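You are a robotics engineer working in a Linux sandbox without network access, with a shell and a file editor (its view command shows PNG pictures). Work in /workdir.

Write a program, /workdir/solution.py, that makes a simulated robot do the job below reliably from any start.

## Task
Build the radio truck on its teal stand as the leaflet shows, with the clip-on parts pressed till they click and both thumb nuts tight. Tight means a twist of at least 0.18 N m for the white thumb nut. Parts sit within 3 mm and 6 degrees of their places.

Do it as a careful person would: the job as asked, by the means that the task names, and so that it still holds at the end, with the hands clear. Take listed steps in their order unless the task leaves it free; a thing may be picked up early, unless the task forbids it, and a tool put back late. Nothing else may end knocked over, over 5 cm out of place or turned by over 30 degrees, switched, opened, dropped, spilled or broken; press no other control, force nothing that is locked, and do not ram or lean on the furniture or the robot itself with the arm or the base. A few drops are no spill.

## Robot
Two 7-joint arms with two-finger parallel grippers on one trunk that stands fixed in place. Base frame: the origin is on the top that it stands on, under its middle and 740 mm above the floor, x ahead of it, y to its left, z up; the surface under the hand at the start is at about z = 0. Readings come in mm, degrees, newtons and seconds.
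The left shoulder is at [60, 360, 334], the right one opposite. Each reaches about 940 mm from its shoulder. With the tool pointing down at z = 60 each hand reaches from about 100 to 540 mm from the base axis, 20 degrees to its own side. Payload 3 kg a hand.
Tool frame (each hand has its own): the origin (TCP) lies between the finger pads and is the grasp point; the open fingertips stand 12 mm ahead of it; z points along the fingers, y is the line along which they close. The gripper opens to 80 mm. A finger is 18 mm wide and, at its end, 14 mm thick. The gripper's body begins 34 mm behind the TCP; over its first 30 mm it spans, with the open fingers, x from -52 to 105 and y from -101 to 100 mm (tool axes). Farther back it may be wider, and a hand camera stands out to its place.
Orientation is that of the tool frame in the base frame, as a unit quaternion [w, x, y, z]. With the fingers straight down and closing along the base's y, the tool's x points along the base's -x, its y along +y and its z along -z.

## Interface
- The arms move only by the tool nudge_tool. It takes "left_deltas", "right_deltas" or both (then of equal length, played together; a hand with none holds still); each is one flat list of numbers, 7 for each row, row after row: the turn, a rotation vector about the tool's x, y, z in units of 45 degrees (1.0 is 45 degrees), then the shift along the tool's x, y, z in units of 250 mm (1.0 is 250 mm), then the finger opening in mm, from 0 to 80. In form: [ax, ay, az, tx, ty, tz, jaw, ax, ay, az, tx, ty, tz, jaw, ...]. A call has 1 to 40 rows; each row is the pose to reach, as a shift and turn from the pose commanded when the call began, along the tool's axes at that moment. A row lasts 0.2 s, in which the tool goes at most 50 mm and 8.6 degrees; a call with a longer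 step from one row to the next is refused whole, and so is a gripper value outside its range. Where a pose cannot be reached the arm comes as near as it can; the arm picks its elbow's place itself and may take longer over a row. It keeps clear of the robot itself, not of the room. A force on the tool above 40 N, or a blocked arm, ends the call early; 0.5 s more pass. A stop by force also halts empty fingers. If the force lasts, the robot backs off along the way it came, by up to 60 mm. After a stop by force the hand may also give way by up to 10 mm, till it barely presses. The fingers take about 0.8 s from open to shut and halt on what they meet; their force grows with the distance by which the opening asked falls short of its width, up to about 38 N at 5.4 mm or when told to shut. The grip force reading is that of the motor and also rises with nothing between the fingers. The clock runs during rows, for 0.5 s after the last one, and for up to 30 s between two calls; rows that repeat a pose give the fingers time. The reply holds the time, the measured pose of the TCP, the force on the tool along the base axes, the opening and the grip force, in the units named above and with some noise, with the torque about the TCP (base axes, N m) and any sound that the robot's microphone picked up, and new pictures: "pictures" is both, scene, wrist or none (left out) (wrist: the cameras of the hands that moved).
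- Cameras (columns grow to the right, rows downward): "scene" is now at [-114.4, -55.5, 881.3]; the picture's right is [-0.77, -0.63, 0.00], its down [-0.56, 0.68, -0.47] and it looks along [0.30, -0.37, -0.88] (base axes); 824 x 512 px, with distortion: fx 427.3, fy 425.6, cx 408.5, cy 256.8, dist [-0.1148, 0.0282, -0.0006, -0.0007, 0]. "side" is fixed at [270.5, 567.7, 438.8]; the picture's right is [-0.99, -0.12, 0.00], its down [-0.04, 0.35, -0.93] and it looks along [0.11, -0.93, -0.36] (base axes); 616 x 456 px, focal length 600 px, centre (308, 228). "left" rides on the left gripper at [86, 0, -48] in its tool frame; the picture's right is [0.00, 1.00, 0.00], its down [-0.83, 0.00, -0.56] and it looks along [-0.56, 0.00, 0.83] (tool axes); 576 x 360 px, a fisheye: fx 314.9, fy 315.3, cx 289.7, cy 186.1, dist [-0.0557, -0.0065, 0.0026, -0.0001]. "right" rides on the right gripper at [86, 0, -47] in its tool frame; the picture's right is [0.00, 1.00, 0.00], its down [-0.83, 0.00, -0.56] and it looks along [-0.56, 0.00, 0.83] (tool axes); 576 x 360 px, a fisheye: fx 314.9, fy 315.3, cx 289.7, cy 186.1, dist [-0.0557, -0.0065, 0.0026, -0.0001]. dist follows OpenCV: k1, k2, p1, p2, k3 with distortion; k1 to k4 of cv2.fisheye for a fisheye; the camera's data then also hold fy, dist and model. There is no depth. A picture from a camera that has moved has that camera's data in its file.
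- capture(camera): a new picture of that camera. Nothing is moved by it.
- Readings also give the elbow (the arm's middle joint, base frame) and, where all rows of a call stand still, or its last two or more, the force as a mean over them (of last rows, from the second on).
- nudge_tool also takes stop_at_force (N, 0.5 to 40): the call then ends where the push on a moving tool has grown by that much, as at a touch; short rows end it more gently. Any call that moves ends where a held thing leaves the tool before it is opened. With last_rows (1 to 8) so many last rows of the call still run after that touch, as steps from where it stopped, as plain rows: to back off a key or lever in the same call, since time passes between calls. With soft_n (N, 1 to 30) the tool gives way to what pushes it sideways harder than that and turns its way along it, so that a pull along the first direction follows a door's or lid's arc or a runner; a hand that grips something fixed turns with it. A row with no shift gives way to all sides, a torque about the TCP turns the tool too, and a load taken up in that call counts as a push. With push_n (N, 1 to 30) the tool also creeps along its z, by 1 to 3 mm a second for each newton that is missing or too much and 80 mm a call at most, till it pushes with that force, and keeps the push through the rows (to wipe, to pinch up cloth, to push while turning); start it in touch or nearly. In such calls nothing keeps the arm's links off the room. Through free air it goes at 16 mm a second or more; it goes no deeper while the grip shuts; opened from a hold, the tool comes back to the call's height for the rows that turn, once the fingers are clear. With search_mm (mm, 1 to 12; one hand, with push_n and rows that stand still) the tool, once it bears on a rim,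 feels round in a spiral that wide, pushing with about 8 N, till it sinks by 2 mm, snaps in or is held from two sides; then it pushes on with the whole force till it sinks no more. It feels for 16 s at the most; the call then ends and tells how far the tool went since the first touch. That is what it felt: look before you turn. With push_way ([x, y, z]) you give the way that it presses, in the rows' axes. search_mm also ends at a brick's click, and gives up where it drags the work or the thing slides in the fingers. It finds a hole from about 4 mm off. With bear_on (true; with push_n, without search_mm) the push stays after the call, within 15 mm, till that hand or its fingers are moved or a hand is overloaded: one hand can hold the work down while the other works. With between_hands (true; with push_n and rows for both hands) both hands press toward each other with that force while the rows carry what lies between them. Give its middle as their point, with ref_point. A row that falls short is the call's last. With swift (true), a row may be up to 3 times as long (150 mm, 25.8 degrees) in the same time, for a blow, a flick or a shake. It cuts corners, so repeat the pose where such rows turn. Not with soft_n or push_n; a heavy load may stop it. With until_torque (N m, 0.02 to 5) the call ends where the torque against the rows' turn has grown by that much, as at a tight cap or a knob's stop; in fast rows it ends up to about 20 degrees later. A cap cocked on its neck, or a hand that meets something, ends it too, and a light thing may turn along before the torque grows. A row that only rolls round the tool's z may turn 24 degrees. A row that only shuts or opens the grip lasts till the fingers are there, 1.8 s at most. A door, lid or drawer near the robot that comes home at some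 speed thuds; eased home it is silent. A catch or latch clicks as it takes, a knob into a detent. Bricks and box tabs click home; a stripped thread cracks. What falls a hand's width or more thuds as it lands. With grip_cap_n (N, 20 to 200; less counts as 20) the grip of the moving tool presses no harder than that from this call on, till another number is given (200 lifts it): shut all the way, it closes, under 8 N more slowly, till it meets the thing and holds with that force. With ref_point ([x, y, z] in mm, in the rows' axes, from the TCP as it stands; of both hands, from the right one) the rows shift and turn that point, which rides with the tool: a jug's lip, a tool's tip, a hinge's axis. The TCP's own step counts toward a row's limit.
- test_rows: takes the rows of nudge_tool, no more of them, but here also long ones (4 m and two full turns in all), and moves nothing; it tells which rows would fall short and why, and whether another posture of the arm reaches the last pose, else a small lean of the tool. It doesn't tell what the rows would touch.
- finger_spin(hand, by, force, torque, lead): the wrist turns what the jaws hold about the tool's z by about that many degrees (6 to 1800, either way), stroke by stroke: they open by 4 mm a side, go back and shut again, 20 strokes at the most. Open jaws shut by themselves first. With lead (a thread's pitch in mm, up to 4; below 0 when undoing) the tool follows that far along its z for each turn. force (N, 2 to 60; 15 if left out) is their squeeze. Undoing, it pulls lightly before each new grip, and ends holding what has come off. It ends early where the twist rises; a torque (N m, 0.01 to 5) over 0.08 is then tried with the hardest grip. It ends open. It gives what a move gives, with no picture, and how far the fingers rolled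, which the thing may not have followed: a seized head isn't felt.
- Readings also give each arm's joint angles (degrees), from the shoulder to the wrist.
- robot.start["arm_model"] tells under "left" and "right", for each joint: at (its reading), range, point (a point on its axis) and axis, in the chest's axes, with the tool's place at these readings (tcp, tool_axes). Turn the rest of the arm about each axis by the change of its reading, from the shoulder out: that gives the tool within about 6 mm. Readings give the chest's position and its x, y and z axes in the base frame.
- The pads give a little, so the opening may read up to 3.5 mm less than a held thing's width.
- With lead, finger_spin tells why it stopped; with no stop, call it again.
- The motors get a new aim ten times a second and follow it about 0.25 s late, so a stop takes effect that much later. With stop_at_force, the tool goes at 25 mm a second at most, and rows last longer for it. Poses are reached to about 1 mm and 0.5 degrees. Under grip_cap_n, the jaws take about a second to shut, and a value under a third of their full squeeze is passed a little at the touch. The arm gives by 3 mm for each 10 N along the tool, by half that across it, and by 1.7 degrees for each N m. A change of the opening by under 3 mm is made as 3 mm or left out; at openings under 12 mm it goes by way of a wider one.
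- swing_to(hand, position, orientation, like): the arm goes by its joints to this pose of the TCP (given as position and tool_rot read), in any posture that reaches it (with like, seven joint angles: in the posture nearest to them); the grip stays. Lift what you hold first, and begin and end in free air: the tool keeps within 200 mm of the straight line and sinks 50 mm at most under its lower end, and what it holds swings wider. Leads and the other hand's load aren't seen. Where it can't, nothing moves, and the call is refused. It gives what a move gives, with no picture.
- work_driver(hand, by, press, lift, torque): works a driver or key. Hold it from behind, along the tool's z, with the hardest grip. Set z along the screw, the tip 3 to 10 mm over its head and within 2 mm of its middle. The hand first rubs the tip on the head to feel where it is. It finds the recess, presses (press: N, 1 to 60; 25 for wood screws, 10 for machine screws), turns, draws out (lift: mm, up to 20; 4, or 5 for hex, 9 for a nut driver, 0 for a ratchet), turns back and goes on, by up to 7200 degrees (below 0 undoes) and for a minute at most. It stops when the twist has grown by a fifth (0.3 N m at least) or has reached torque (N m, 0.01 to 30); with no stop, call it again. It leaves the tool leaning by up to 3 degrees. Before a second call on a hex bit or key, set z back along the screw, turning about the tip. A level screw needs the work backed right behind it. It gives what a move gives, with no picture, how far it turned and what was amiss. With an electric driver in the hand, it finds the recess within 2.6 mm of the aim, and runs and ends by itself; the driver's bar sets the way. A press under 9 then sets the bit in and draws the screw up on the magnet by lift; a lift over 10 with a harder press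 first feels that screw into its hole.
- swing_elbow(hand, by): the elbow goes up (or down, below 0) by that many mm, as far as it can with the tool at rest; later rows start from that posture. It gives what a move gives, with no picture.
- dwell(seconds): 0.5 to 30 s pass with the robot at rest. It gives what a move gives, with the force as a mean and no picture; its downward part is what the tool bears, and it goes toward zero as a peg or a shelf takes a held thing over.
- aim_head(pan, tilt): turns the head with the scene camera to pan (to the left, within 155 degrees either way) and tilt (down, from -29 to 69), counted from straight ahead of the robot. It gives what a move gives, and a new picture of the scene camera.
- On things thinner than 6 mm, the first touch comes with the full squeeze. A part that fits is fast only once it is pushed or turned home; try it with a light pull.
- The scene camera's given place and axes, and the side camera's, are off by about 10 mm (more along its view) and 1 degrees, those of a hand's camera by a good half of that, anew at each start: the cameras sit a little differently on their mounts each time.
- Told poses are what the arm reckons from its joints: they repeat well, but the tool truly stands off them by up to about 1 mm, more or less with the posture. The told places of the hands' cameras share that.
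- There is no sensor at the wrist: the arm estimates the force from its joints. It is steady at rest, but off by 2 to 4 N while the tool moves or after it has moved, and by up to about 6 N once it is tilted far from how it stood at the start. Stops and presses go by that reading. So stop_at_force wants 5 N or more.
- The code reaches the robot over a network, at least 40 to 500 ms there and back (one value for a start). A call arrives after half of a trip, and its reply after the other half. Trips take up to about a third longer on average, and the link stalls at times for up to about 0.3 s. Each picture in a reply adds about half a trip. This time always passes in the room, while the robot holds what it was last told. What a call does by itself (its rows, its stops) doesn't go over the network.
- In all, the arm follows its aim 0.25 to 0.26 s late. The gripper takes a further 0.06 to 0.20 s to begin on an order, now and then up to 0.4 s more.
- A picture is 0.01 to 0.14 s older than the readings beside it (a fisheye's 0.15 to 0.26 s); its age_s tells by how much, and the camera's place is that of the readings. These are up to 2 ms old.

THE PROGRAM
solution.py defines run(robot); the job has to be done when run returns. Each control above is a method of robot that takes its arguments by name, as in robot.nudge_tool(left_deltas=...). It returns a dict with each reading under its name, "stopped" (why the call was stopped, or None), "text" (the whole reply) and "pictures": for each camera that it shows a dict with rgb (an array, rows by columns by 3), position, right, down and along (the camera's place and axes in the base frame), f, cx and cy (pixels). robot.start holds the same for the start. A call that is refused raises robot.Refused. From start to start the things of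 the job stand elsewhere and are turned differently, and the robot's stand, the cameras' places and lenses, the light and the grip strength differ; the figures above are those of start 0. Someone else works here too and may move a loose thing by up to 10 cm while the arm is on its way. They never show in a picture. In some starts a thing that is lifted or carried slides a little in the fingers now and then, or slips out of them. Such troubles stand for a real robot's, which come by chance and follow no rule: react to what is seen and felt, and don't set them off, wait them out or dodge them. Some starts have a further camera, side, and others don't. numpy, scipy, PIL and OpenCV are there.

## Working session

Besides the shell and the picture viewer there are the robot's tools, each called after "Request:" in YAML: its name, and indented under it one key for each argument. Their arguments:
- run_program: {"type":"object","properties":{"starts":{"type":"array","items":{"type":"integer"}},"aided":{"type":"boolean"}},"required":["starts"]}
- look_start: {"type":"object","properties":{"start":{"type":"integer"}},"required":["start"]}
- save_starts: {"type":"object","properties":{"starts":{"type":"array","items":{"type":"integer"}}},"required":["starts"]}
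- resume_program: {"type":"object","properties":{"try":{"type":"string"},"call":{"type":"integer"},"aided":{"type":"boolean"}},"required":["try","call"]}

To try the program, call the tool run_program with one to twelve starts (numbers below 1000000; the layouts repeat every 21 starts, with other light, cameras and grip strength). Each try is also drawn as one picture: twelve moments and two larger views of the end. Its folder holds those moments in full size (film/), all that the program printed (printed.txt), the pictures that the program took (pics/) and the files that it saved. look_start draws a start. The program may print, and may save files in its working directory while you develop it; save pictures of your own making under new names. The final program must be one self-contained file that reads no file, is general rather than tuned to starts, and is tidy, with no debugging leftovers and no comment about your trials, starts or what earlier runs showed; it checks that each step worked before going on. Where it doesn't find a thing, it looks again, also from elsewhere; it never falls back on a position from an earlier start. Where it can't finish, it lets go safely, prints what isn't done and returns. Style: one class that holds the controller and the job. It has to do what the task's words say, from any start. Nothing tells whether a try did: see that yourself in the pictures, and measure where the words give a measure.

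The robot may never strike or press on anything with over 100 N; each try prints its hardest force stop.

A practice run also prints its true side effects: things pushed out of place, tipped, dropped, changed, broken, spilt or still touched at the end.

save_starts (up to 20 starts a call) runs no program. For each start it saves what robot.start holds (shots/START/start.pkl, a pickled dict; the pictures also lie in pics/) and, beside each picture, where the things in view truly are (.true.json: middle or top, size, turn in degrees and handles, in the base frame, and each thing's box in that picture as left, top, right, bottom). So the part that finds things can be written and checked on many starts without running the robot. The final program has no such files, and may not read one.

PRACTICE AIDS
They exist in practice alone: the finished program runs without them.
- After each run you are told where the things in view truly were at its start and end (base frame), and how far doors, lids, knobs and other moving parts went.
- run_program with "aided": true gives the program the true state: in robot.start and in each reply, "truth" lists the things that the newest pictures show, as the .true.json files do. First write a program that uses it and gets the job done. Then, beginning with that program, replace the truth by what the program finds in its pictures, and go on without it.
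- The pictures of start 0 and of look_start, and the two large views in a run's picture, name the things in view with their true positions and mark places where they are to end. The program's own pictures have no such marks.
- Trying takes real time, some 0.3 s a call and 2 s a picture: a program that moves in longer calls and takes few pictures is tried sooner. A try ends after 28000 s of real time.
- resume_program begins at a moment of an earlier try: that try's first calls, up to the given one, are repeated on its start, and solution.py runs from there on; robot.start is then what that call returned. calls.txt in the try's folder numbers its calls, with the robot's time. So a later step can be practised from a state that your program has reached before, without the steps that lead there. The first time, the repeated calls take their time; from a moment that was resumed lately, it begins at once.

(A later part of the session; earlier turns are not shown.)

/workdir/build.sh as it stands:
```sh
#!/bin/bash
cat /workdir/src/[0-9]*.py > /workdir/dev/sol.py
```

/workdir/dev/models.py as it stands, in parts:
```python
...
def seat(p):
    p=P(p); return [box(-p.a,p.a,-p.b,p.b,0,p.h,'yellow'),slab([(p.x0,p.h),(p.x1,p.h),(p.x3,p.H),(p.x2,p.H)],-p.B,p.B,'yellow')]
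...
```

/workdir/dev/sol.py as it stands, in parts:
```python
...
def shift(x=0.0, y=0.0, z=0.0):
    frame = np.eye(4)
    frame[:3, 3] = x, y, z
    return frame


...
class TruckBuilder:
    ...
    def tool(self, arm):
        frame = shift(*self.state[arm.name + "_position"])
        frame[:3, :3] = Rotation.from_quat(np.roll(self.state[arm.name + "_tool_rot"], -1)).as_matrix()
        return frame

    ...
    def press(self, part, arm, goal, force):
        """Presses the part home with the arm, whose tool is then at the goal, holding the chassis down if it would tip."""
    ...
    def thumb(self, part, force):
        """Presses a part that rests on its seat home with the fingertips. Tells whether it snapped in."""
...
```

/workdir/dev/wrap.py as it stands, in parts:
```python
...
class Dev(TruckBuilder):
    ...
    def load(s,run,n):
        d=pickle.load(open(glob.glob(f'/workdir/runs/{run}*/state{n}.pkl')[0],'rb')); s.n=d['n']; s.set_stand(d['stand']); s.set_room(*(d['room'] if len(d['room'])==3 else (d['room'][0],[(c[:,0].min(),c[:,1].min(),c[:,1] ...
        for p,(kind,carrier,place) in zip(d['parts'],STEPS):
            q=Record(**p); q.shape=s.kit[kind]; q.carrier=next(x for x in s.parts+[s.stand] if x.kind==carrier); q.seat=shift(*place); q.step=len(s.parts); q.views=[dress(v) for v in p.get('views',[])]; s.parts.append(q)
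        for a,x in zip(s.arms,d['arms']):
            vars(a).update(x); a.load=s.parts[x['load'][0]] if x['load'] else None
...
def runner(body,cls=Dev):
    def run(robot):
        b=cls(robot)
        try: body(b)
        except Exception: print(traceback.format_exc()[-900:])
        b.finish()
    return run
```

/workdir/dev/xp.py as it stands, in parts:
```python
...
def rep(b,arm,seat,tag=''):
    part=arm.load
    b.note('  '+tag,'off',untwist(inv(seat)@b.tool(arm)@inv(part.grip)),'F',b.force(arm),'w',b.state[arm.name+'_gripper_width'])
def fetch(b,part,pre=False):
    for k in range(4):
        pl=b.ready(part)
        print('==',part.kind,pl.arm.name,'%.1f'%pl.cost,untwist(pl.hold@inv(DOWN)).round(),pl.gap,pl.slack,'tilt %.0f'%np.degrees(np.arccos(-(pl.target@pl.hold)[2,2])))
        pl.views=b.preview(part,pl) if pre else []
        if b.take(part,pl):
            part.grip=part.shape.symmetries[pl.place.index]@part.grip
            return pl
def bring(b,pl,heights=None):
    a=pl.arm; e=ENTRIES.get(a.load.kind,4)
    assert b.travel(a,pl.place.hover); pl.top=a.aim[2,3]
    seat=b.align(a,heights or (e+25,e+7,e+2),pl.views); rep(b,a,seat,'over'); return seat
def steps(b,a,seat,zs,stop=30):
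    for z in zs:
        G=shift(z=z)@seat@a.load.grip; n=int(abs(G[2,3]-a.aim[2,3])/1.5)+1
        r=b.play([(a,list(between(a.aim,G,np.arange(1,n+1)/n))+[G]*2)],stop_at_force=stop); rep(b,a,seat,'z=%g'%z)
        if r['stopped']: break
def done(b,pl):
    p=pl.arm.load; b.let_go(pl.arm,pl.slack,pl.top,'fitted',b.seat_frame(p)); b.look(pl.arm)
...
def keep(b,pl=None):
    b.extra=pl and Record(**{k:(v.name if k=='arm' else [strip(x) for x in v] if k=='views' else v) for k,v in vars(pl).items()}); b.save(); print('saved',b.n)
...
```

```bash
cd /workdir; cat src/35_detect.py; cat dev/show.py dev/off.py dev/fake.py dev/t_all.py
```

```text
# ---------------------------------------------------------------- finding parts on the table

CELL = 1.5
LEVELS = np.array([0, 4, 8, 12, 16, 21, 27, 33, 41, 49, 55])
BINS, RIM = 12, 90
# Logarithms of red over green, blue over green and brightness over the table's, then how far each may stray.
PAINTS = {"black": (0.02, 0, -1.0, 0.12, 0.15, 0.45), "grey": (0, 0.04, -0.45, 0.1, 0.1, 0.35),
          "metal": (0, 0.02, 0, 0.1, 0.1, 0.5), "white": (0.04, -0.05, 0.3, 0.1, 0.1, 0.35),
          "red": (1.0, -0.08, -0.25, 0.45, 0.25, 0.7), "green": (-0.6, -0.45, -0.35, 0.35, 0.3, 0.7),
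          "blue": (-0.3, 0.45, -0.35, 0.25, 0.3, 0.7), "yellow": (0.23, -1.0, -0.3, 0.17, 0.6, 0.8),
          "orange": (0.6, -0.65, -0.4, 0.3, 0.45, 0.7), "amber": (0.5, -1.0, -0.2, 0.25, 0.55, 0.7),
          "brass": (0.17, -0.35, -0.3, 0.14, 0.3, 0.6), "teal": (-0.7, 0, -0.2, 0.45, 0.15, 0.7)}
GLINT = BINS + len(PAINTS)
# Large and plainly coloured parts are found first, so that small grey ones are not mistaken for bits of them.
FINDING_ORDER = ("body", "chassis", "cab", "geared axle", "plain axle", "spare wheel", "roll bar", "battery", "receiver",
                 "seat", "nut", "aerial", "beacon", "bumper", "bull bar", "motor", "exhaust")
UNSTEADY = ("roll bar", "bull bar", "exhaust")


def hues(colours):
    red, green, blue = np.moveaxis(colours, -1, 0)
    return np.log(np.stack([red / green, blue / green, (red + green + blue) / 3], -1))


def likeness(features, paints):
    return 1 / (1 + (((features - paints[..., :3]) / paints[..., 3:]) ** 2).sum(-1) ** 2)


def paint_support(views, shape, frame, others=()):
    """How well the pictures show each of the shape's paints where it should be (0 to 1)."""
    spots, marks = apply(frame, shape.spots), []
    for view in views:
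        shown = np.flatnonzero(in_picture(view, project(view, spots)))
        for blocker in [(shape, frame), *view.blockers, *others]:
            shown = shown[~hidden(*blocker, spots[shown], view.frame[:3, 3])]
        if len(shown):
            features = hues((sample(view.smooth, project(view, spots[shown])) + 2) / view.grey)
            paints = np.array(list(PAINTS.values()))[shape.paints[shown]] * [1, 1, 1, 1.2, 1.2, 2]
            marks += zip(shape.paints[shown], likeness(features, paints))
    paints, values = np.reshape(marks, (-1, 2)).T
    counts = np.bincount(paints.astype(int))
    weights = np.minimum(counts, 8) / np.maximum(counts, 1)
    return float(weights[paints.astype(int)] @ values / max(1, weights @ counts))


def merit_of(views, shape, frame, others):
    return support(views, shape, frame, others)[0] + 0.5 * paint_support(views, shape, frame, others)


def make_map(views, low, high):
    """Stacks the views into colours and level edges of the space over a patch of the table."""
    grid = np.mgrid[low[0]:high[0]:CELL, low[1]:high[1]:CELL].transpose(1, 2, 0)
    sums = np.zeros((len(LEVELS),) + grid.shape[:2] + (6,), np.float32)
    for view in views:
        eye = view.frame[:3, 3]
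        coarse = np.dstack([grid[::4, ::4], np.full(grid[::4, ::4].shape[:2], 10)])
        distance, pixels = norm(coarse - eye, axis=2), project(view, coarse)
        weight = in_picture(view, pixels, 8) * np.clip(3 * eye[2] / distance - 1.6, 0, 1) * (250 / np.maximum(distance, 200))
        for shape, frame in view.blockers:
            weight[weight > 0] *= ~hidden(shape, frame, coarse[weight > 0], eye)
        weight = cv2.blur(cv2.erode(weight.astype(np.float32), np.ones((3, 3))), (3, 3))
        if weight.sum() < 10:
            continue
        left, top, width, height = cv2.boundingRect((weight > 0).astype(np.uint8))
        inner = np.s_[top:top + height, left:left + width]
        fine = np.mgrid[0:4 * height - 3, 0:4 * width - 3][::-1].transpose(1, 2, 0) / 4
        weight = sample(weight[inner], fine)[..., None]
        for level, height in enumerate(LEVELS):
            pixels = sample(project(view, coarse[inner] + [0, 0, height - 10]).astype(np.float32), fine)
            image = sample(view.smooth, pixels) * (100 / view.grey)
            layer = np.dstack([image, edge_field(image), np.ones_like(weight)]) * weight * in_picture(view, pixels)[..., None]
            sums[level, 4 * top:4 * top + len(fine), 4 * left:4 * left + fine.shape[1]] += layer
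    weights = sums[..., 5:]
    colours = (sums[..., :3] + 1) / (weights + 0.01) + 2
    ground = cv2.resize(colours[0].mean(2), None, fx=0.25, fy=0.25, interpolation=cv2.INTER_AREA)
    ground = cv2.medianBlur(np.clip(ground, 0, 255).astype(np.uint8), 7)
    ground = cv2.blur(cv2.morphologyEx(ground, cv2.MORPH_CLOSE, np.ones((13, 13))), (5, 5))
    colours /= cv2.resize(ground, grid.shape[1::-1])[..., None] + np.float32(1)
    return Record(low=np.array(low[:2], float), grid=grid, colours=colours, edges=sums[..., 3:5] / (weights + 0.3),
                  seen=weights[2, ..., 0])


def evidence(chart):
    """Per level, how well each cell bears out an edge of each direction and each paint (0 to 100), with a rim round it."""
    angles = 2 * np.pi * np.arange(BINS) / BINS
    stack = np.zeros((len(LEVELS), GLINT + 1) + tuple(np.add(chart.seen.shape, 2 * RIM)), np.int8)
    for layers, colours, edges in zip(stack[..., RIM:-RIM, RIM:-RIM], chart.colours, chart.edges):
        edges = cv2.GaussianBlur(edges, (0, 0), 0.7)
        for layer, angle in zip(layers, angles):
            layer[:] = 100 * (edges[..., 1] * np.sin(angle) - edges[..., 0] * np.cos(angle))
        features = hues(colours)
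        for layer, paint in zip(layers[BINS:], PAINTS.values()):
            layer[:] = 100 * likeness(features, np.float32(paint))
        ridge = features[..., 2] - cv2.GaussianBlur(features[..., 2], (0, 0), 4)
        layers[GLINT] = np.clip(ridge * 8, -1, 1.2) * layers[BINS + list(PAINTS).index("metal")]
        layers[BINS + list(PAINTS).index("metal")] *= abs(features[..., 2]) > 0.09
    return stack


def offsets(stack, points, layers):
    """Places in the flattened stack of points given from the chart's corner."""
    cells = (points[:, :2] / CELL).round().astype(int) + RIM
    return np.array([abs(points[:, 2:] - LEVELS).argmin(1), layers, *cells.T]).T @ stack.strides


def scan(stack, cells, template, turns):
    """For each cell, a template's best score over the given turns, and that turn."""
    scores, flat = [], stack.ravel()
    for angle in turns:
        frame = turn("z", angle)
        bins = ((template.angles + angle) * BINS / 180).round().astype(int) % BINS
        edges, spots = offsets(stack, apply(frame, template.edges), bins), offsets(stack, apply(frame, template.spots), template.paints)
        scores.append(flat[cells + edges[:, None]].mean(0) + 0.4 * flat[cells + spots[:, None]].mean(0))
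    return np.max(scores, 0) / 100, np.array(turns)[np.argmax(scores, 0)]


def proposals(chart, stack, busy, shape, templates, count):
    """The best scoring frames of a shape by each of the templates, among the busy cells of the chart."""
    paint, size = BINS + np.bincount(shape.paints).argmax(), int(shape.radius / CELL / 1.5) | 1
    share = cv2.blur(stack[1:8, paint, RIM:-RIM, RIM:-RIM].max(0).astype(np.float32), (size, size))
    busy = busy & (cv2.dilate(share, np.ones((size, size))) > 15)
    cells, places, found = np.argwhere(busy) @ stack.strides[2:], chart.grid[busy], []
    for template in templates if len(cells) else ():
        scores, turns = scan(stack, cells, template, template.turns)
        for _ in range(count):
            best = scores.argmax()
            found.append((scores[best], shift(*places[best]) @ turn("z", turns[best]) @ template.pose))
            scores[norm(places - places[best], axis=1) < 7] = -1
    return sorted(found, key=lambda each: -each[0])


def footprint(chart, shape, frame, margin):
    mask = np.zeros(chart.seen.shape, np.uint8)
    cells = ((apply(frame, shape.skin)[:, :2] - chart.low) / CELL).round().astype(int)
    mask[tuple(cells[((cells >= 0) & (cells < mask.shape)).all(1)].T)] = 1
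    return cv2.distanceTransform(1 - mask, cv2.DIST_L2, 3) * CELL <= margin


def overlap(shape, frame, others):
    """The largest share of a shape that lies well inside one of the others."""
    points = apply(frame, shape.skin[::3])
    return max([(depths(other, apply(inv(place), points)).min(1) < -1.5).mean() for other, place in others
                if norm(apply(place, other.middle) - apply(frame, shape.middle)) < other.radius + shape.radius] + [0])


def settle(views, shape, frame, others):
    """Fits a resting shape to the pictures; where it leans on one of the others, it may be raised and tilted."""
    middle = shift(*apply(frame, shape.middle))
    members = [(shape, inv(middle) @ frame)]
    flat = shift(z=-apply(frame, shape.corners)[:, 2].min()) @ frame
    leans = overlap(shape, shift(z=-2) @ flat, others) > 0 or abs(flat[2, 3] - frame[2, 3]) > 2
    spread = (3, 3, 3, 5, 5, 4) if leans else (3, 3, 0.5, 0.4, 0.4, 4)
    return fit(views, members, middle, spread, others=others) @ members[0][1]


def pin_down(views, shape, frame, others, span):
    """The best fit of a resting shape near the frame, either way round."""
    middle = shift(*apply(frame, shape.middle))
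    others = [(other, place) for other, place in others
              if norm(apply(place, other.middle) - middle[:3, 3]) < other.radius + shape.radius + 70]
    upright = shape.symmetries[:, :3, :3] @ frame[2, :3] @ frame[2, :3] > 0.98
    step = min(6, 150 / shape.radius)
    turns = [(0,)] if upright.sum() > 2 else [(angle - step, angle, angle + step) for angle in (0, 180)[:3 - upright.sum()]]
    options = [frame] + [search(views, shape, frame, span, each, others) for each in turns]
    options = [settle(views, shape, option, others) for option in options]
    return max(options, key=lambda option: merit_of(views, shape, option, others))


def find_parts(chart, views, kit, kinds, others, allowed, tumbled):
    """Yields (kind, frame, merit) for those of the kinds that the chart shows, given the (shape, frame) pairs known.

    Unless they may have tumbled, parts that stand firmly are only sought the right way up."""
    stack, others = evidence(chart), list(others)
    strength = cv2.dilate(cv2.blur(norm(chart.edges[1:7], axis=3).max(0), (5, 5)), np.ones((17, 17)))
    busy = allowed & (chart.seen > 0.1) & ((strength > 0.25) | (norm(hues(chart.colours[3]), axis=2) > 0.3))
    busy[1::2], busy[:, 1::2] = False, False
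    for shape, frame in others:
        if shape is not kit["stand"]:
            busy &= ~footprint(chart, shape, frame, 3)
    for kind in sorted(kinds, key=FINDING_ORDER.index):
        shape, options = kit[kind], []
        templates = [each for each in shape.templates
                     if tumbled or each.pose[2, 2] > (-0.5 if kind in UNSTEADY else 0.99)]
        for score, frame in proposals(chart, stack, busy, shape, templates, 6)[:10]:
            near = best_views(views, apply(frame, shape.middle), 6)
            if near and score > 0.3:
                frame = settle(near, shape, frame, others)
                if overlap(shape, frame, others) < 0.03:
                    options.append((merit_of(near, shape, frame, others) + 0.6 * score, frame))
        merit, frame = max(options, key=lambda each: each[0], default=(0, None))
        if merit > 0.62:
            frame = pin_down(best_views(views, apply(frame, shape.middle), 8), shape, frame, others, shape.radius / 6)
            others.append((shape, frame))
            busy &= ~footprint(chart, shape, frame, 6)
            stack[:, :, RIM:-RIM, RIM:-RIM] *= ~footprint(chart, shape, frame, 2)
            yield kind, frame, merit


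def long_lines(chart, axis, length):
    """Where the chart has a long straight edge on the table whose normal is the given axis."""
    strength = np.maximum(chart.edges[0, ..., 0] * (2 * axis - 1), 0)
    strength = cv2.dilate(strength, np.ones((3, 1) if axis == 0 else (1, 3)))
    size = int(length / CELL) | 1
    return cv2.blur(strength, (size, 1) if axis == 0 else (1, size))


def find_wall(chart, nearest):
    """The y of the crease between the table and the wall on the right, or None."""
    ys = chart.grid[0, :, 1]
    seen = chart.seen > 0.3
    profile = (long_lines(chart, 1, 10) * seen).sum(0) / (seen.sum(0) + 60) * (ys < nearest)
    return ys[profile > 0.6 * profile.max()].max() + 3 if profile.max() > 0.25 else None


def find_easels(chart, nearest):
    """The foot's x and the span in y of each leaflet."""
    feature = np.log(chart.colours[0, ..., 0] / chart.colours[0, ..., 2])
    paper = cv2.blur(((feature > 0.07) & (feature < 0.35)).astype(np.float32), (21, 5))
    feet = (long_lines(chart, 0, 30) > 0.25) & (np.roll(paper, -5, 0) > 0.45) & (chart.grid[..., 0] > nearest)
    feet = cv2.morphologyEx(feet.astype(np.uint8), cv2.MORPH_CLOSE, np.ones((1, 41)))
    count, labels = cv2.connectedComponents(feet)
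    found = []
    for label in range(1, count):
        xs, ys = chart.grid[labels == label].T
        ends = ys.min() - 4, ys.max() + (4 if ys.max() < chart.grid[0, -1, 1] - 30 else 600)
        if np.ptp(ys) > (200 if ends[1] - ends[0] < 600 else 30):
            found.append((np.percentile(xs, 5), *ends))
    return found


def resting_poses(shape, symmetries):
    """The frames in which the shape rests on a table, with its middle over the origin; upright comes first."""
    points = shape.middle + np.mgrid[-11:12, -11:12, -11:12].reshape(3, -1).T * np.ptp(shape.corners, axis=0) / 23
    shape.centre = points[depths(shape, points).min(1) < 0].mean(0)
    planes = np.unique(ConvexHull(shape.corners).equations.round(4) + 0.0, axis=0)
    heights = -(planes[:, :3] @ shape.centre + planes[:, 3])
    feet = shape.centre + planes[:, :3] * heights[:, None]
    stable = (feet @ planes[:, :3].T + planes[:, 3]).max(1) < 0.02
    downs = []
    for down in sorted(planes[stable, :3], key=lambda way: round(way[2], 2) + abs(way[1]) / 10):
        if all((symmetries[:, :3, :3] @ down @ known).max() < 0.96 for known in downs):
            downs.append(unit(down * (abs(down) > 0.03)))
    poses = []
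    for down in downs:
        axis = np.cross(down, [0, 0, -1]) if abs(down[2]) < 0.9999 else np.array([0, 1, 0])
        pose = twist(np.r_[0, 0, 0, unit(axis) * np.degrees(np.arccos(np.clip(-down[2], -1, 1)))])
        poses.append(shift(*-apply(pose, shape.middle)[:2], -apply(pose, shape.corners)[:, 2].min()) @ pose)
    return poses


def make_template(shape, pose, dice):
    """The level edges and painted spots that a resting shape shows from above, and the turns that tell it apart."""
    eyes = [np.array([x, y, 300.0]) for x, y in ((0, 0), (150, 40), (-40, 150), (-150, -40), (40, -150))]
    points, tangents = map(np.vstack, zip(*(outline(shape, pose, eye) for eye in eyes)))
    level = dice.choice(np.flatnonzero((abs(tangents[:, 2]) < 0.6) & (points[:, 2] < LEVELS[-1] + 4)), 110)
    spots = apply(pose, shape.spots)
    shown = np.flatnonzero((sum(~hidden(shape, pose, spots, eye) for eye in eyes) >= 3) & (spots[:, 2] < LEVELS[-1] + 4))
    shown = shown[np.linspace(0, len(shown) - 1, 40).astype(int)]
    alike = (shape.symmetries[:, :3, :3] @ pose[2, :3] @ pose[2, :3] > 0.999).sum()
    span = norm(points[:, :2], axis=1).max()
    return Record(pose=pose, edges=points[level], angles=np.degrees(np.arctan2(tangents[level, 0], -tangents[level, 1])),
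                  spots=spots[shown], paints=BINS + shape.paints[shown],
                  turns=np.arange(0, 360 / alike, min(15, 190 / span)))


def make_kit():
    """The shape of each kind of part, with its symmetries and a template for each resting pose."""
    kit, dice = {}, np.random.default_rng(0)
    for kind, solids in SOLIDS.items():
        shape = kit[kind] = make_shape(solids)
        shape.symmetries = SYMMETRIES[kind]
        inside = depths(shape, shape.skin)
        colours = shape.colours[np.where(inside < 0.01, np.arange(len(solids)), -1).argmax(1)]
        groups = [dice.permutation(np.flatnonzero(colours == paint)) for paint in PAINTS]
        groups = [group[:int(6 * len(group) ** 0.5)] for group in groups]
        shape.spots, shape.paints = shape.skin[np.concatenate(groups)], np.repeat(range(len(PAINTS)), list(map(len, groups)))
        poses = [pose for pose in resting_poses(shape, shape.symmetries) if apply(pose, shape.centre)[2] < 45]
        shape.templates = [make_template(shape, pose, dice) for pose in poses if kind != "stand"]
    for template in kit["exhaust"].templates:
        template.spots = apply(template.pose, np.linspace((0, 0, 3), (0, 0, 40), 20))
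        template.paints = np.full(20, GLINT)
    return kit


def best_views(views, point, count):
    """The nearest views that have the point well inside their picture and in plain sight."""
    shown = [view for view in views if in_picture(view, project(view, point), 12)
             and not any(hidden(*blocker, point[None], view.frame[:3, 3])[0] for blocker in view.blockers)]
    return sorted(shown, key=lambda view: norm(view.frame[:3, 3] - point))[:count]
"show.py run n1 n2 ... [-z zoom] [-c cols] [-k kind (centre)] [-r radius px] [-n no overlay]"
from wrap import *
import sys,argparse
from sv import sheet
ap=argparse.ArgumentParser(); ap.add_argument('run'); ap.add_argument('ns',nargs='*',type=int); ap.add_argument('-z',type=float,default=1); ap.add_argument('-c',type=int,default=3); ap.add_argument('-k'); ap.add_argument('-r',type=int,default=100); ap.add_argument('-n',action='store_true'); ap.add_argument('-m',type=int,default=300)
A=ap.parse_args(); SH={}
vs=pickle.load(open(glob.glob(f'/workdir/runs/{A.run}*/views.pkl')[0],'rb')); ims=[]
if not A.ns: print([v.n for v in vs]); sys.exit()
for n in A.ns:
    v=dress(min(vs,key=lambda v:abs(v.n-n))); im=np.clip(255*(v.rgb[...,::-1]/np.percentile(v.rgb,99))**0.75,0,255).astype(np.uint8)
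    th=[(SH.get(k) or SH.setdefault(k,make_shape(SOLIDS[k])),T,st,k) for k,T,st in v.things]
    M=np.array([[A.z,0,(A.z-1)/2],[0,A.z,(A.z-1)/2]]); size=(int(576*A.z),int(360*A.z))
    if A.k:
        s,T=sorted([(st!='held',norm(T[:3,3]-v.tool[:3,3]),i) for i,(s,T,st,k) in enumerate(th) if k==A.k])[0],None; s,T=th[s[2]][:2]
        c=project(v,apply(T,s.middle)); M[:,2]=A.z*(A.r-c); size=(int(2*A.r*A.z),)*2
    im=cv2.warpAffine(im,M,size,flags=cv2.INTER_CUBIC)
    for s,T,st,k in [] if A.n else th:
        if norm(T[:3,3]-v.tool[:3,3])>330: continue
        pts=seen_edges(v,s,T,[(a,b) for a,b,_,_ in th if b is not T and norm(b[:3,3]-T[:3,3])<150],A.m)[0]
        for p in project(v,pts)@M[:,:2].T+M[:,2]: cv2.circle(im,(int(round(p[0])),int(round(p[1]))),0 if A.z<2 else 1,(0,255,0) if st=='held' else (255,0,255),-1)
    cv2.putText(im,str(v.n),(3,14),0,0.5,(0,255,255),1); ims.append(im)
sheet(ims,A.c,'/workdir/m1.png')
from wrap import *
from fake import Fake
def offline(run,n,start=None):
    d=glob.glob(f'/workdir/runs/{run}*')[0]; b=Dev(Fake((start if start is not None else int(d.split('start')[-1]))%21)); b.load(run,n)
    for a in b.arms: b.robot.q[a.name]=PARK.copy()
    b.state.update(b.robot.reply()); return b
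def why(b,part,targets,around=None,there=None,lean=180,tag=''):
    h=b.holds[part.kind]; starts=part.frame@part.shape.symmetries; picks,places=starts[:,None]@h.frames,targets[:,None]@h.frames
    ex=np.where(-places[...,2,2]<np.cos(np.radians(lean)),np.inf,0)
    bd=h.costs+tilt_costs(picks).min(0)+(tilt_costs(places)+ex).min(0); g=np.flatnonzero(np.isfinite(bd))
    sp=lambda F:np.vstack([F[:,:2,3]-part.shape.radius-30,F[:,:2,3]+part.shape.radius+30])
    A=make_relief(b.things(part) if around is None else around,b.fixtures,sp(starts)); B=make_relief(b.things(part) if there is None else there,b.fixtures,sp(targets))
    g=np.random.default_rng(0).permutation(g)[:max(60,2400//len(picks))]
    t,_=room_costs(A,picks[:,g],h.widths[g],TAKING); l,_=room_costs(B,places[:,g],h.widths[g],LEAVING); f=np.array([hold_fits(h,i) for i in g])
    ft,fl=np.isfinite(t).any(0)&f,np.isfinite(l).any(0)&f; s=''
    for a in b.arms:
        s+=' %s pick %d place %d'%(a.name,sum(b.approach(a,picks[:,g[i]],t[:,i],(part.shape,inv(h.frames[g[i]])),PARK) is not None for i in np.flatnonzero(ft)[:20]),sum(b.approach(a,places[:,g[i]],l[:,i],(part.shape,inv(h.frames[g[i]])),PARK) is not None for i in np.flatnonzero(fl)[:20]))
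    print(tag,part.kind,part.frame[:3,3].round(),'n',len(g),'take',ft.sum(),'leave',fl.sum(),'all',(ft&fl).sum(),s,flush=True)
"kinematic stand-in for the robot, for checking the planners offline"
from sol import *
import pickle
np.set_printoptions(suppress=True,precision=2,linewidth=200)
class Fake:
    class Refused(Exception): pass
    def __init__(s,n):
        s.start=pickle.load(open(f'/workdir/shots/{n}/start.pkl','rb')); s.ch={h:make_chain(s.start,h) for h in('left','right')}
        s.q={h:np.array(s.start[h+'_joint angles'],float) for h in s.ch}; s.w={h:80. for h in s.ch}; s.log=[]
    def reply(s):
        r={'stopped':None,'text':'','pictures':s.start['pictures']}
        for h in s.ch:
            T=tool_of(s.ch[h],s.q[h])[0]; r[h+'_position']=T[:3,3]; r[h+'_tool_rot']=np.roll(Rotation.from_matrix(T[:3,:3]).as_quat(),1); r[h+'_joint angles']=s.q[h]; r[h+'_gripper_width']=s.w[h]; r[h+'_contact_force']=[0,0,0]
        return r
    def swing_to(s,hand,position,orientation,like): s.q[hand]=np.array(like); s.log.append('S'); return s.reply()
    def nudge_tool(s,**k):
        for h in s.ch:
            if h+'_deltas' in k:
                rows=np.reshape(k[h+'_deltas'],(-1,7)); T=tool_of(s.ch[h],s.q[h])[0]
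                s.q[h]=follow(s.ch[h],s.q[h],[T@twist(np.r_[r[3:6]*250,r[:3]*45]) for r in rows])[0][-1]; s.w[h]=rows[-1,6]
        s.log.append('P' if k['pictures']!='none' else 'n'); return s.reply()
from t_plan import *
def setup2(n):
    b=setup(n); loose=b.parts; b.parts=[]; rng=np.random.default_rng(n)
    for kind,carrier,place in STEPS:
        c=next(p for p in b.parts+[b.stand] if p.kind==carrier); q=next((q for q in loose if q.kind==kind and q.state=='loose'),None)
        p=Record(kind=kind,shape=b.kit[kind],carrier=c,seat=shift(*place),state='lost',step=len(b.parts))
        if q: q.state='x'; p.frame,p.state=q.frame,'loose'
        b.parts.append(p)
    for p in b.parts:
        while p.state=='lost':
            T=shift(rng.uniform(100,b.stand.frame[0,3]+150),b.stand.frame[1,3]+rng.uniform(-380,300))@turn('z',rng.uniform(0,360)); P=apply(T,p.shape.skin[::10])
            if min(cdist(P[:,:2],apply(f,s.skin[::10])[:,:2]).min() for s,f in b.things())>25 and depths(b.mounts,P).min()>40: p.frame,p.state=T,'loose'
    return b
def sim(n,stop=None):
    b=setup2(n); out=[]; t0=time.time()
    def move(p,pl): out.append('>%s:%s%.1f/%.1f'%(p.kind[:4],pl.arm.name[0],pl.cost,pl.after)); p.frame=pl.rest
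    b.move=move; b.clear_site(); out.append('(%.0fs)'%(time.time()-t0))
    for p in b.parts:
        if p.kind==stop: return b,p
        t=time.time(); pl=b.ready(p)
        if not pl or pl.cost>2.6 or time.time()-t>25: out.append('%s=%s'%(p.kind[:5].upper(),'%s%.1f'%(pl.arm.name[0],pl.cost) if pl else 'XX')+('(%.0fs)'%(time.time()-t) if time.time()-t>25 else ''))
        if not pl: pickle.dump([(q.frame,q.state) for q in b.parts],open(f'/tmp/fail{n}_{[q is p for q in b.parts].index(True)}.pkl','wb'))
        p.frame,p.state=b.seat_frame(p),'fitted'
    print(n,b.stand.frame[:2,3],'%.0fs'%(time.time()-t0),' '.join(out),flush=True)
if __name__=='__main__':
  for n in map(int,sys.argv[1:]): sim(n)
```

```bash
cd /workdir; ls; ls runs | tail -8; ls runs/037_start1; cat dev/leaf2.py | head -30
```

```text
build.sh
dev
leaf1.png
leaf2.png
leaf3.png
leaf4.png
m.png
m1.png
m2.png
m3.png
m4.png
pics
runs
shots
solution.py
src
start0
030_start1
031_start1
032_start1
033_start1
034_start1
035_start1
036_start1
037_start1
calls.txt
film
film.png
pics
printed.txt
solution.py
state426.pkl
state435.pkl
views.pkl
from cam import *
import glob
fs=sorted(glob.glob('../runs/003_start1/pics/0*_left.png'))[1:]
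up=np.array([0.53,0,0.85]); outs=[]
for f in fs:
    c=load(f[:-4]); d=c.R[:,2]
    # virtual pinhole, upright
    n=np.array([0.85,0,-0.53]); t=(np.array([537,0,0])-c.p)@n/(d@n); ctr=c.p+t*d
    a=np.arange(-62,62,0.2); b=np.arange(62,-62,-0.2)
    A,B=np.meshgrid(a,b); P=ctr+A.reshape(-1,1)*[0,-1,0]+B.reshape(-1,1)*up
    uv=c.proj(P).reshape(*A.shape,2).astype(np.float32)
    im=cv2.remap(c.rgb,uv[...,0],uv[...,1],cv2.INTER_LANCZOS4)[:,:,::-1]
    im=np.clip(im.astype(float)*235/np.percentile(im,97),0,255).astype(np.uint8)
    outs.append(im)
o=outs[:5]+outs[5:10][::-1]+outs[10:]
cv2.imwrite('../leaf1.png',np.vstack([np.hstack(o[1:3]),np.hstack(o[3:5])]))
cv2.imwrite('../leaf2.png',np.vstack([np.hstack(o[5:7]),np.hstack(o[7:9])]))
cv2.imwrite('../leaf3.png',np.vstack([np.hstack(o[9:11]),np.hstack(o[11:13])]))
cv2.imwrite('../leaf4.png',np.vstack([np.hstack(o[13:15]),np.hstack([o[0],o[0]])]))
```

View /workdir/leaf2.png

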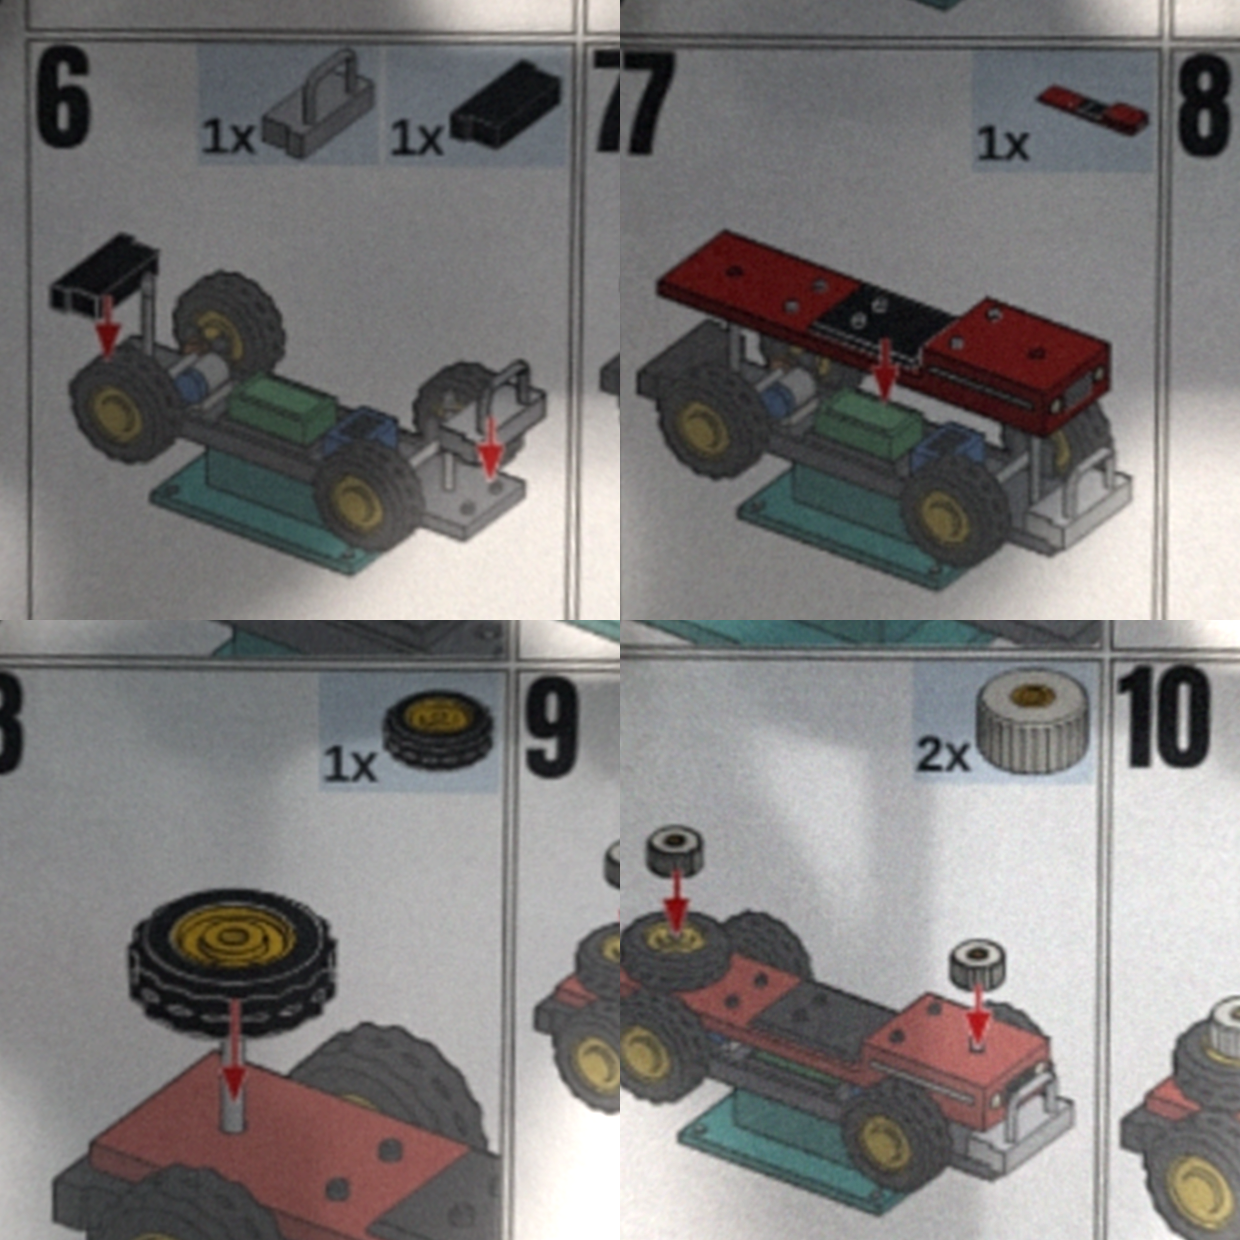

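View /workdir/leaf3.png

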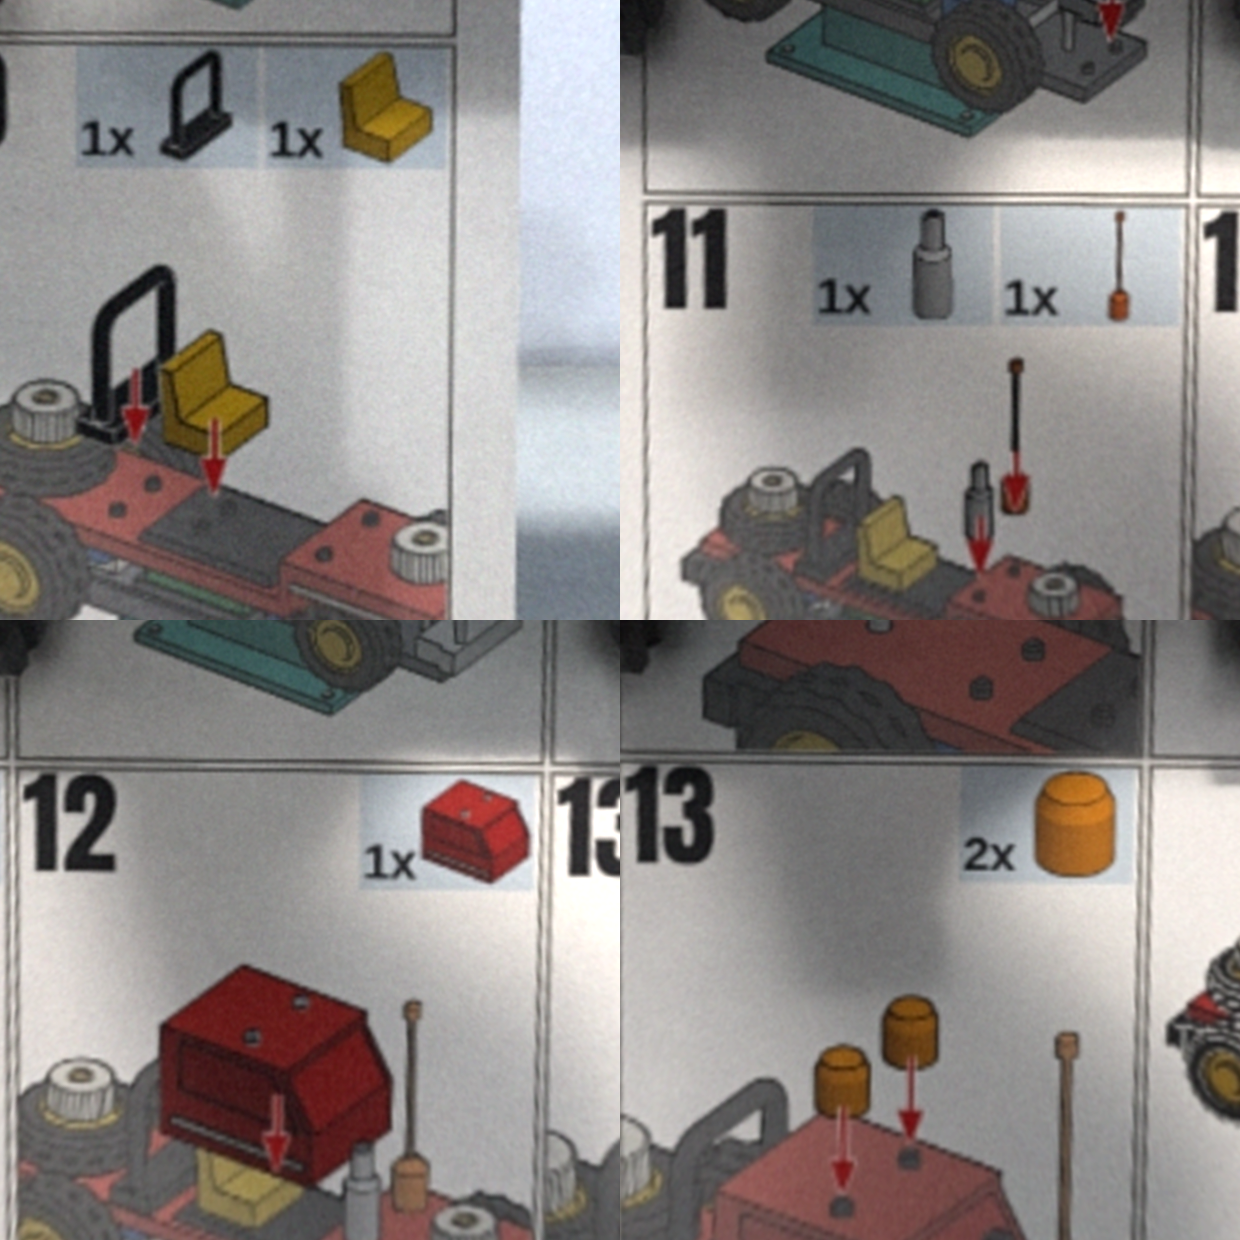

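View /workdir/runs/037_start1/film.png

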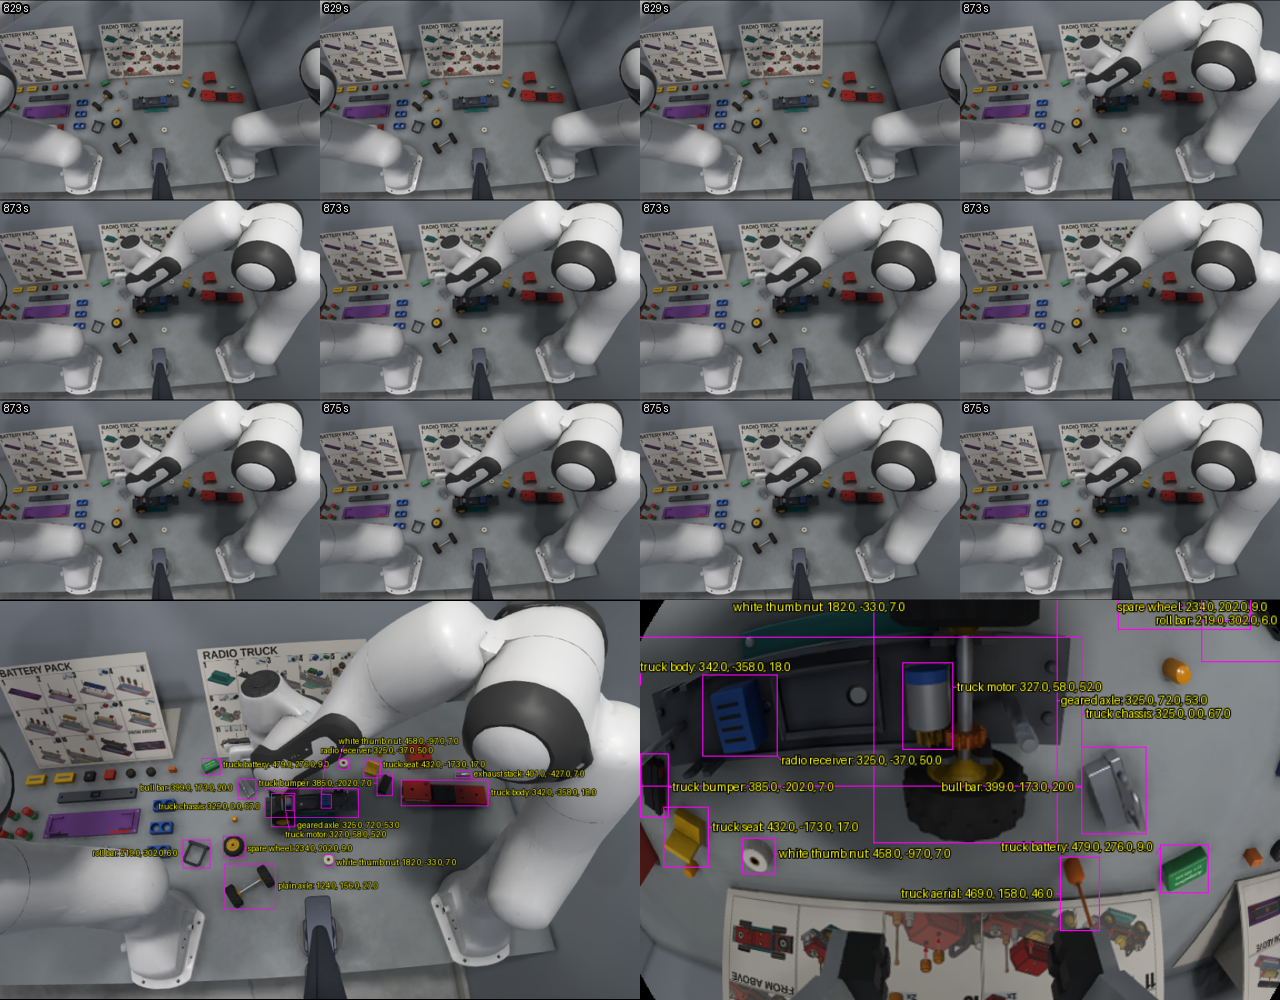

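```bash
cd /workdir; ./build.sh; cat > solution.py <<'E'
import sys; sys.path.insert(0,'/workdir/dev')
from xp import *
def body(b):
    b.load('037',435); b.quiet=('place','carrier')
    for a in b.arms: a.aim=b.tool(a)
    p=b.parts[4]; print('thumb',b.thumb(p,24)); 
    p=b.parts[5]
    pl=fetch(b,p); a=pl.arm; seat=bring(b,pl,(30,14))
    steps(b,a,seat,(9,6,3),6); done(b,pl); keep(b)
    p=b.parts[6]
    pl=fetch(b,p); a=pl.arm; seat=bring(b,pl); keep(b,pl)
    steps(b,a,seat,(3,2),6)
    print('press',b.press(p,a,shift(z=1.2)@seat@p.grip,24)); rep(b,a,seat); done(b,pl); keep(b)
run=runner(body)
E
```

```text
(no output)
```

Request:
resume_program:
  try: "037_start1"
  call: 435

```text
start 1: the program ran to its end; ended at 1001 s after 68 calls; force stops 0; side effects: none; picture: runs/038_start1/film.png
truly, at the start (base frame, mm): truck chassis middle [195.0, -251.0, 33.0], turned 110.0 degrees; truck battery middle [469.0, 296.0, 9.0], turned -65.0 degrees; plain axle middle [124.0, 156.0, 27.0], turned -150.0 degrees; geared axle middle [359.0, 279.0, 27.0], turned -130.0 degrees; truck body middle [342.0, -358.0, 18.0], turned 83.0 degrees; spare wheel middle [403.0, 153.0, 9.0], turned -148.0 degrees; truck motor middle [425.0, 62.0, 10.0], turned 23.0 degrees; radio receiver middle [214.0, 17.0, 8.0], turned 114.0 degrees; truck bumper middle [328.0, -166.0, 7.0], turned -1.0 degrees; bull bar middle [434.0, -66.0, 13.0], turned -112.0 degrees; white thumb nut middle [402.0, -2.0, 7.0], turned 54.0 degrees; white thumb nut middle [182.0, -33.0, 7.0], turned -31.0 degrees; truck seat middle [243.0, -70.0, 17.0], turned -95.0 degrees; roll bar middle [219.0, 302.0, 6.0], turned 157.0 degrees; truck aerial middle [469.0, 158.0, 46.0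], turned -107.0 degrees; exhaust stack middle [295.0, 126.0, 7.0], turned 124.0 degrees
truly, at the end (base frame, mm): truck chassis middle [325.0, 0.0, 67.0], turned -89.0 degrees; truck battery middle [479.0, 276.0, 9.0], turned -63.0 degrees; plain axle middle [326.0, -72.0, 53.0], turned -90.0 degrees; geared axle middle [325.0, 72.0, 53.0], turned -89.0 degrees; truck body middle [342.0, -358.0, 18.0], turned 83.0 degrees; spare wheel middle [234.0, 202.0, 9.0], turned 91.0 degrees; truck motor middle [327.0, 57.0, 52.0], turned -89.0 degrees; radio receiver middle [326.0, -37.0, 50.0], turned -90.0 degrees; truck bumper middle [324.0, 114.0, 50.0], turned -90.0 degrees; bull bar middle [399.0, 173.0, 20.0], turned 120.0 degrees; white thumb nut middle [458.0, -97.0, 7.0], turned 43.0 degrees; white thumb nut middle [182.0, -33.0, 7.0], turned -31.0 degrees; truck seat middle [432.0, -173.0, 17.0], turned 150.0 degrees; roll bar middle [219.0, 302.0, 6.0], turned 157.0 degrees; truck aerial middle [469.0, 158.0, 46.0], turned -107.0 degrees; exhaust stack middle [401.0, -427.0, 7.0], turned 0.0 degrees
435 thumb geared axle left 0.72 [6.5 0.0 40.8 -0.0 -9.0 -0.0] 72.00
448 pushed [-0.2 0.3 -5.4] [-2.3 1.0 6.0] [0.3 0.3 1.3] [-7.3 -2.8 23.2]
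thumb False
== plain axle right 0.9 [   0.   43.   -4. -125. -125.   -4.] 8.0 4.0 tilt 4
463 shut 49.10 55.20 3.10 [-0.2 -0.4 0.3 0.1 -0.1 -0.0]
472 grip [0.4 0.3 -0.4 -0.0 0.6 0.0] [0.61 195]
474 grip [-0.3 0.2 0.1 -0.0 -0.1 -0.0] [0.61 195]
475   over off [-0.0 0.1 14.2 0.1 0.2 -0.3] F [0.6 0.4 1.2] w 49.10
476   z=9 off [-0.0 0.4 9.1 0.1 0.2 -0.3] F [0.1 0.5 2.4] w 49.10
477   z=6 off [-0.0 0.4 5.8 0.1 0.2 -0.3] F [0.2 0.1 2.4] w 49.10
478   z=3 off [0.1 -0.0 2.7 0.1 0.2 -0.3] F [0.2 0.4 2.5] w 49.10
saved 482
== bumper right 0.8 [-14.   0.  14.   0.   0. 180.] 8.0 4.0 tilt 0
488 shut 57.20 57.60 30.10 [0.0 -0.1 -0.1 -0.1 0.1 0.3]
492 grip [0.4 0.0 -0.1 0.0 2.0 -0.1] [0.44 215]
494 grip [-0.0 0.0 -0.0 0.0 -0.0 -0.1] [0.47 195]
496 grip [0.2 -0.3 0.1 0.0 0.1 -0.2] [0.43 189]
497   over off [0.6 0.1 6.4 0.1 -0.1 0.1] F [-0.3 -0.1 2.8] w 57.20
saved 497
498   z=3 off [0.5 0.1 3.3 0.1 -0.1 0.1] F [0.0 -0.3 2.4] w 57.20
499   z=2 off [0.5 0.4 2.4 0.1 -0.1 0.1] F [0.2 -0.6 2.3] w 57.20
press False
499    off [0.5 0.4 2.4 0.1 -0.1 0.1] F [0.2 -0.6 2.3] w 57.20
saved 503
calls 503 64 s
```

```bash
cd /workdir; sed -n 1,20p runs/038_start1/calls.txt | cut -c1-150; ls runs/038_start1/film; cd dev; python show.py 038 482 503 -z 1.5 -c 2
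```

```text
1 6.2 s swing_to
2 8.8 s swing_to
3 12.4 s swing_to
4 15.9 s swing_to
5 17.1 s nudge_tool
6 20.6 s swing_to
7 21.8 s nudge_tool
8 23.7 s swing_to
9 24.9 s nudge_tool
10 27.3 s swing_to
11 28.5 s nudge_tool
12 31.1 s swing_to
13 32.3 s nudge_tool
14 34.6 s swing_to
15 35.7 s nudge_tool
16 38.7 s swing_to
17 39.8 s nudge_tool
18 43.6 s nudge_tool
19 44.7 s nudge_tool
20 47.5 s nudge_tool
00_829s.png
01_829s.png
02_873s.png
03_873s.png
04_873s.png
05_920s.png
06_920s.png
07_970s.png
08_970s.png
09_970s.png
10_1001s.png
11_1001s.png
```

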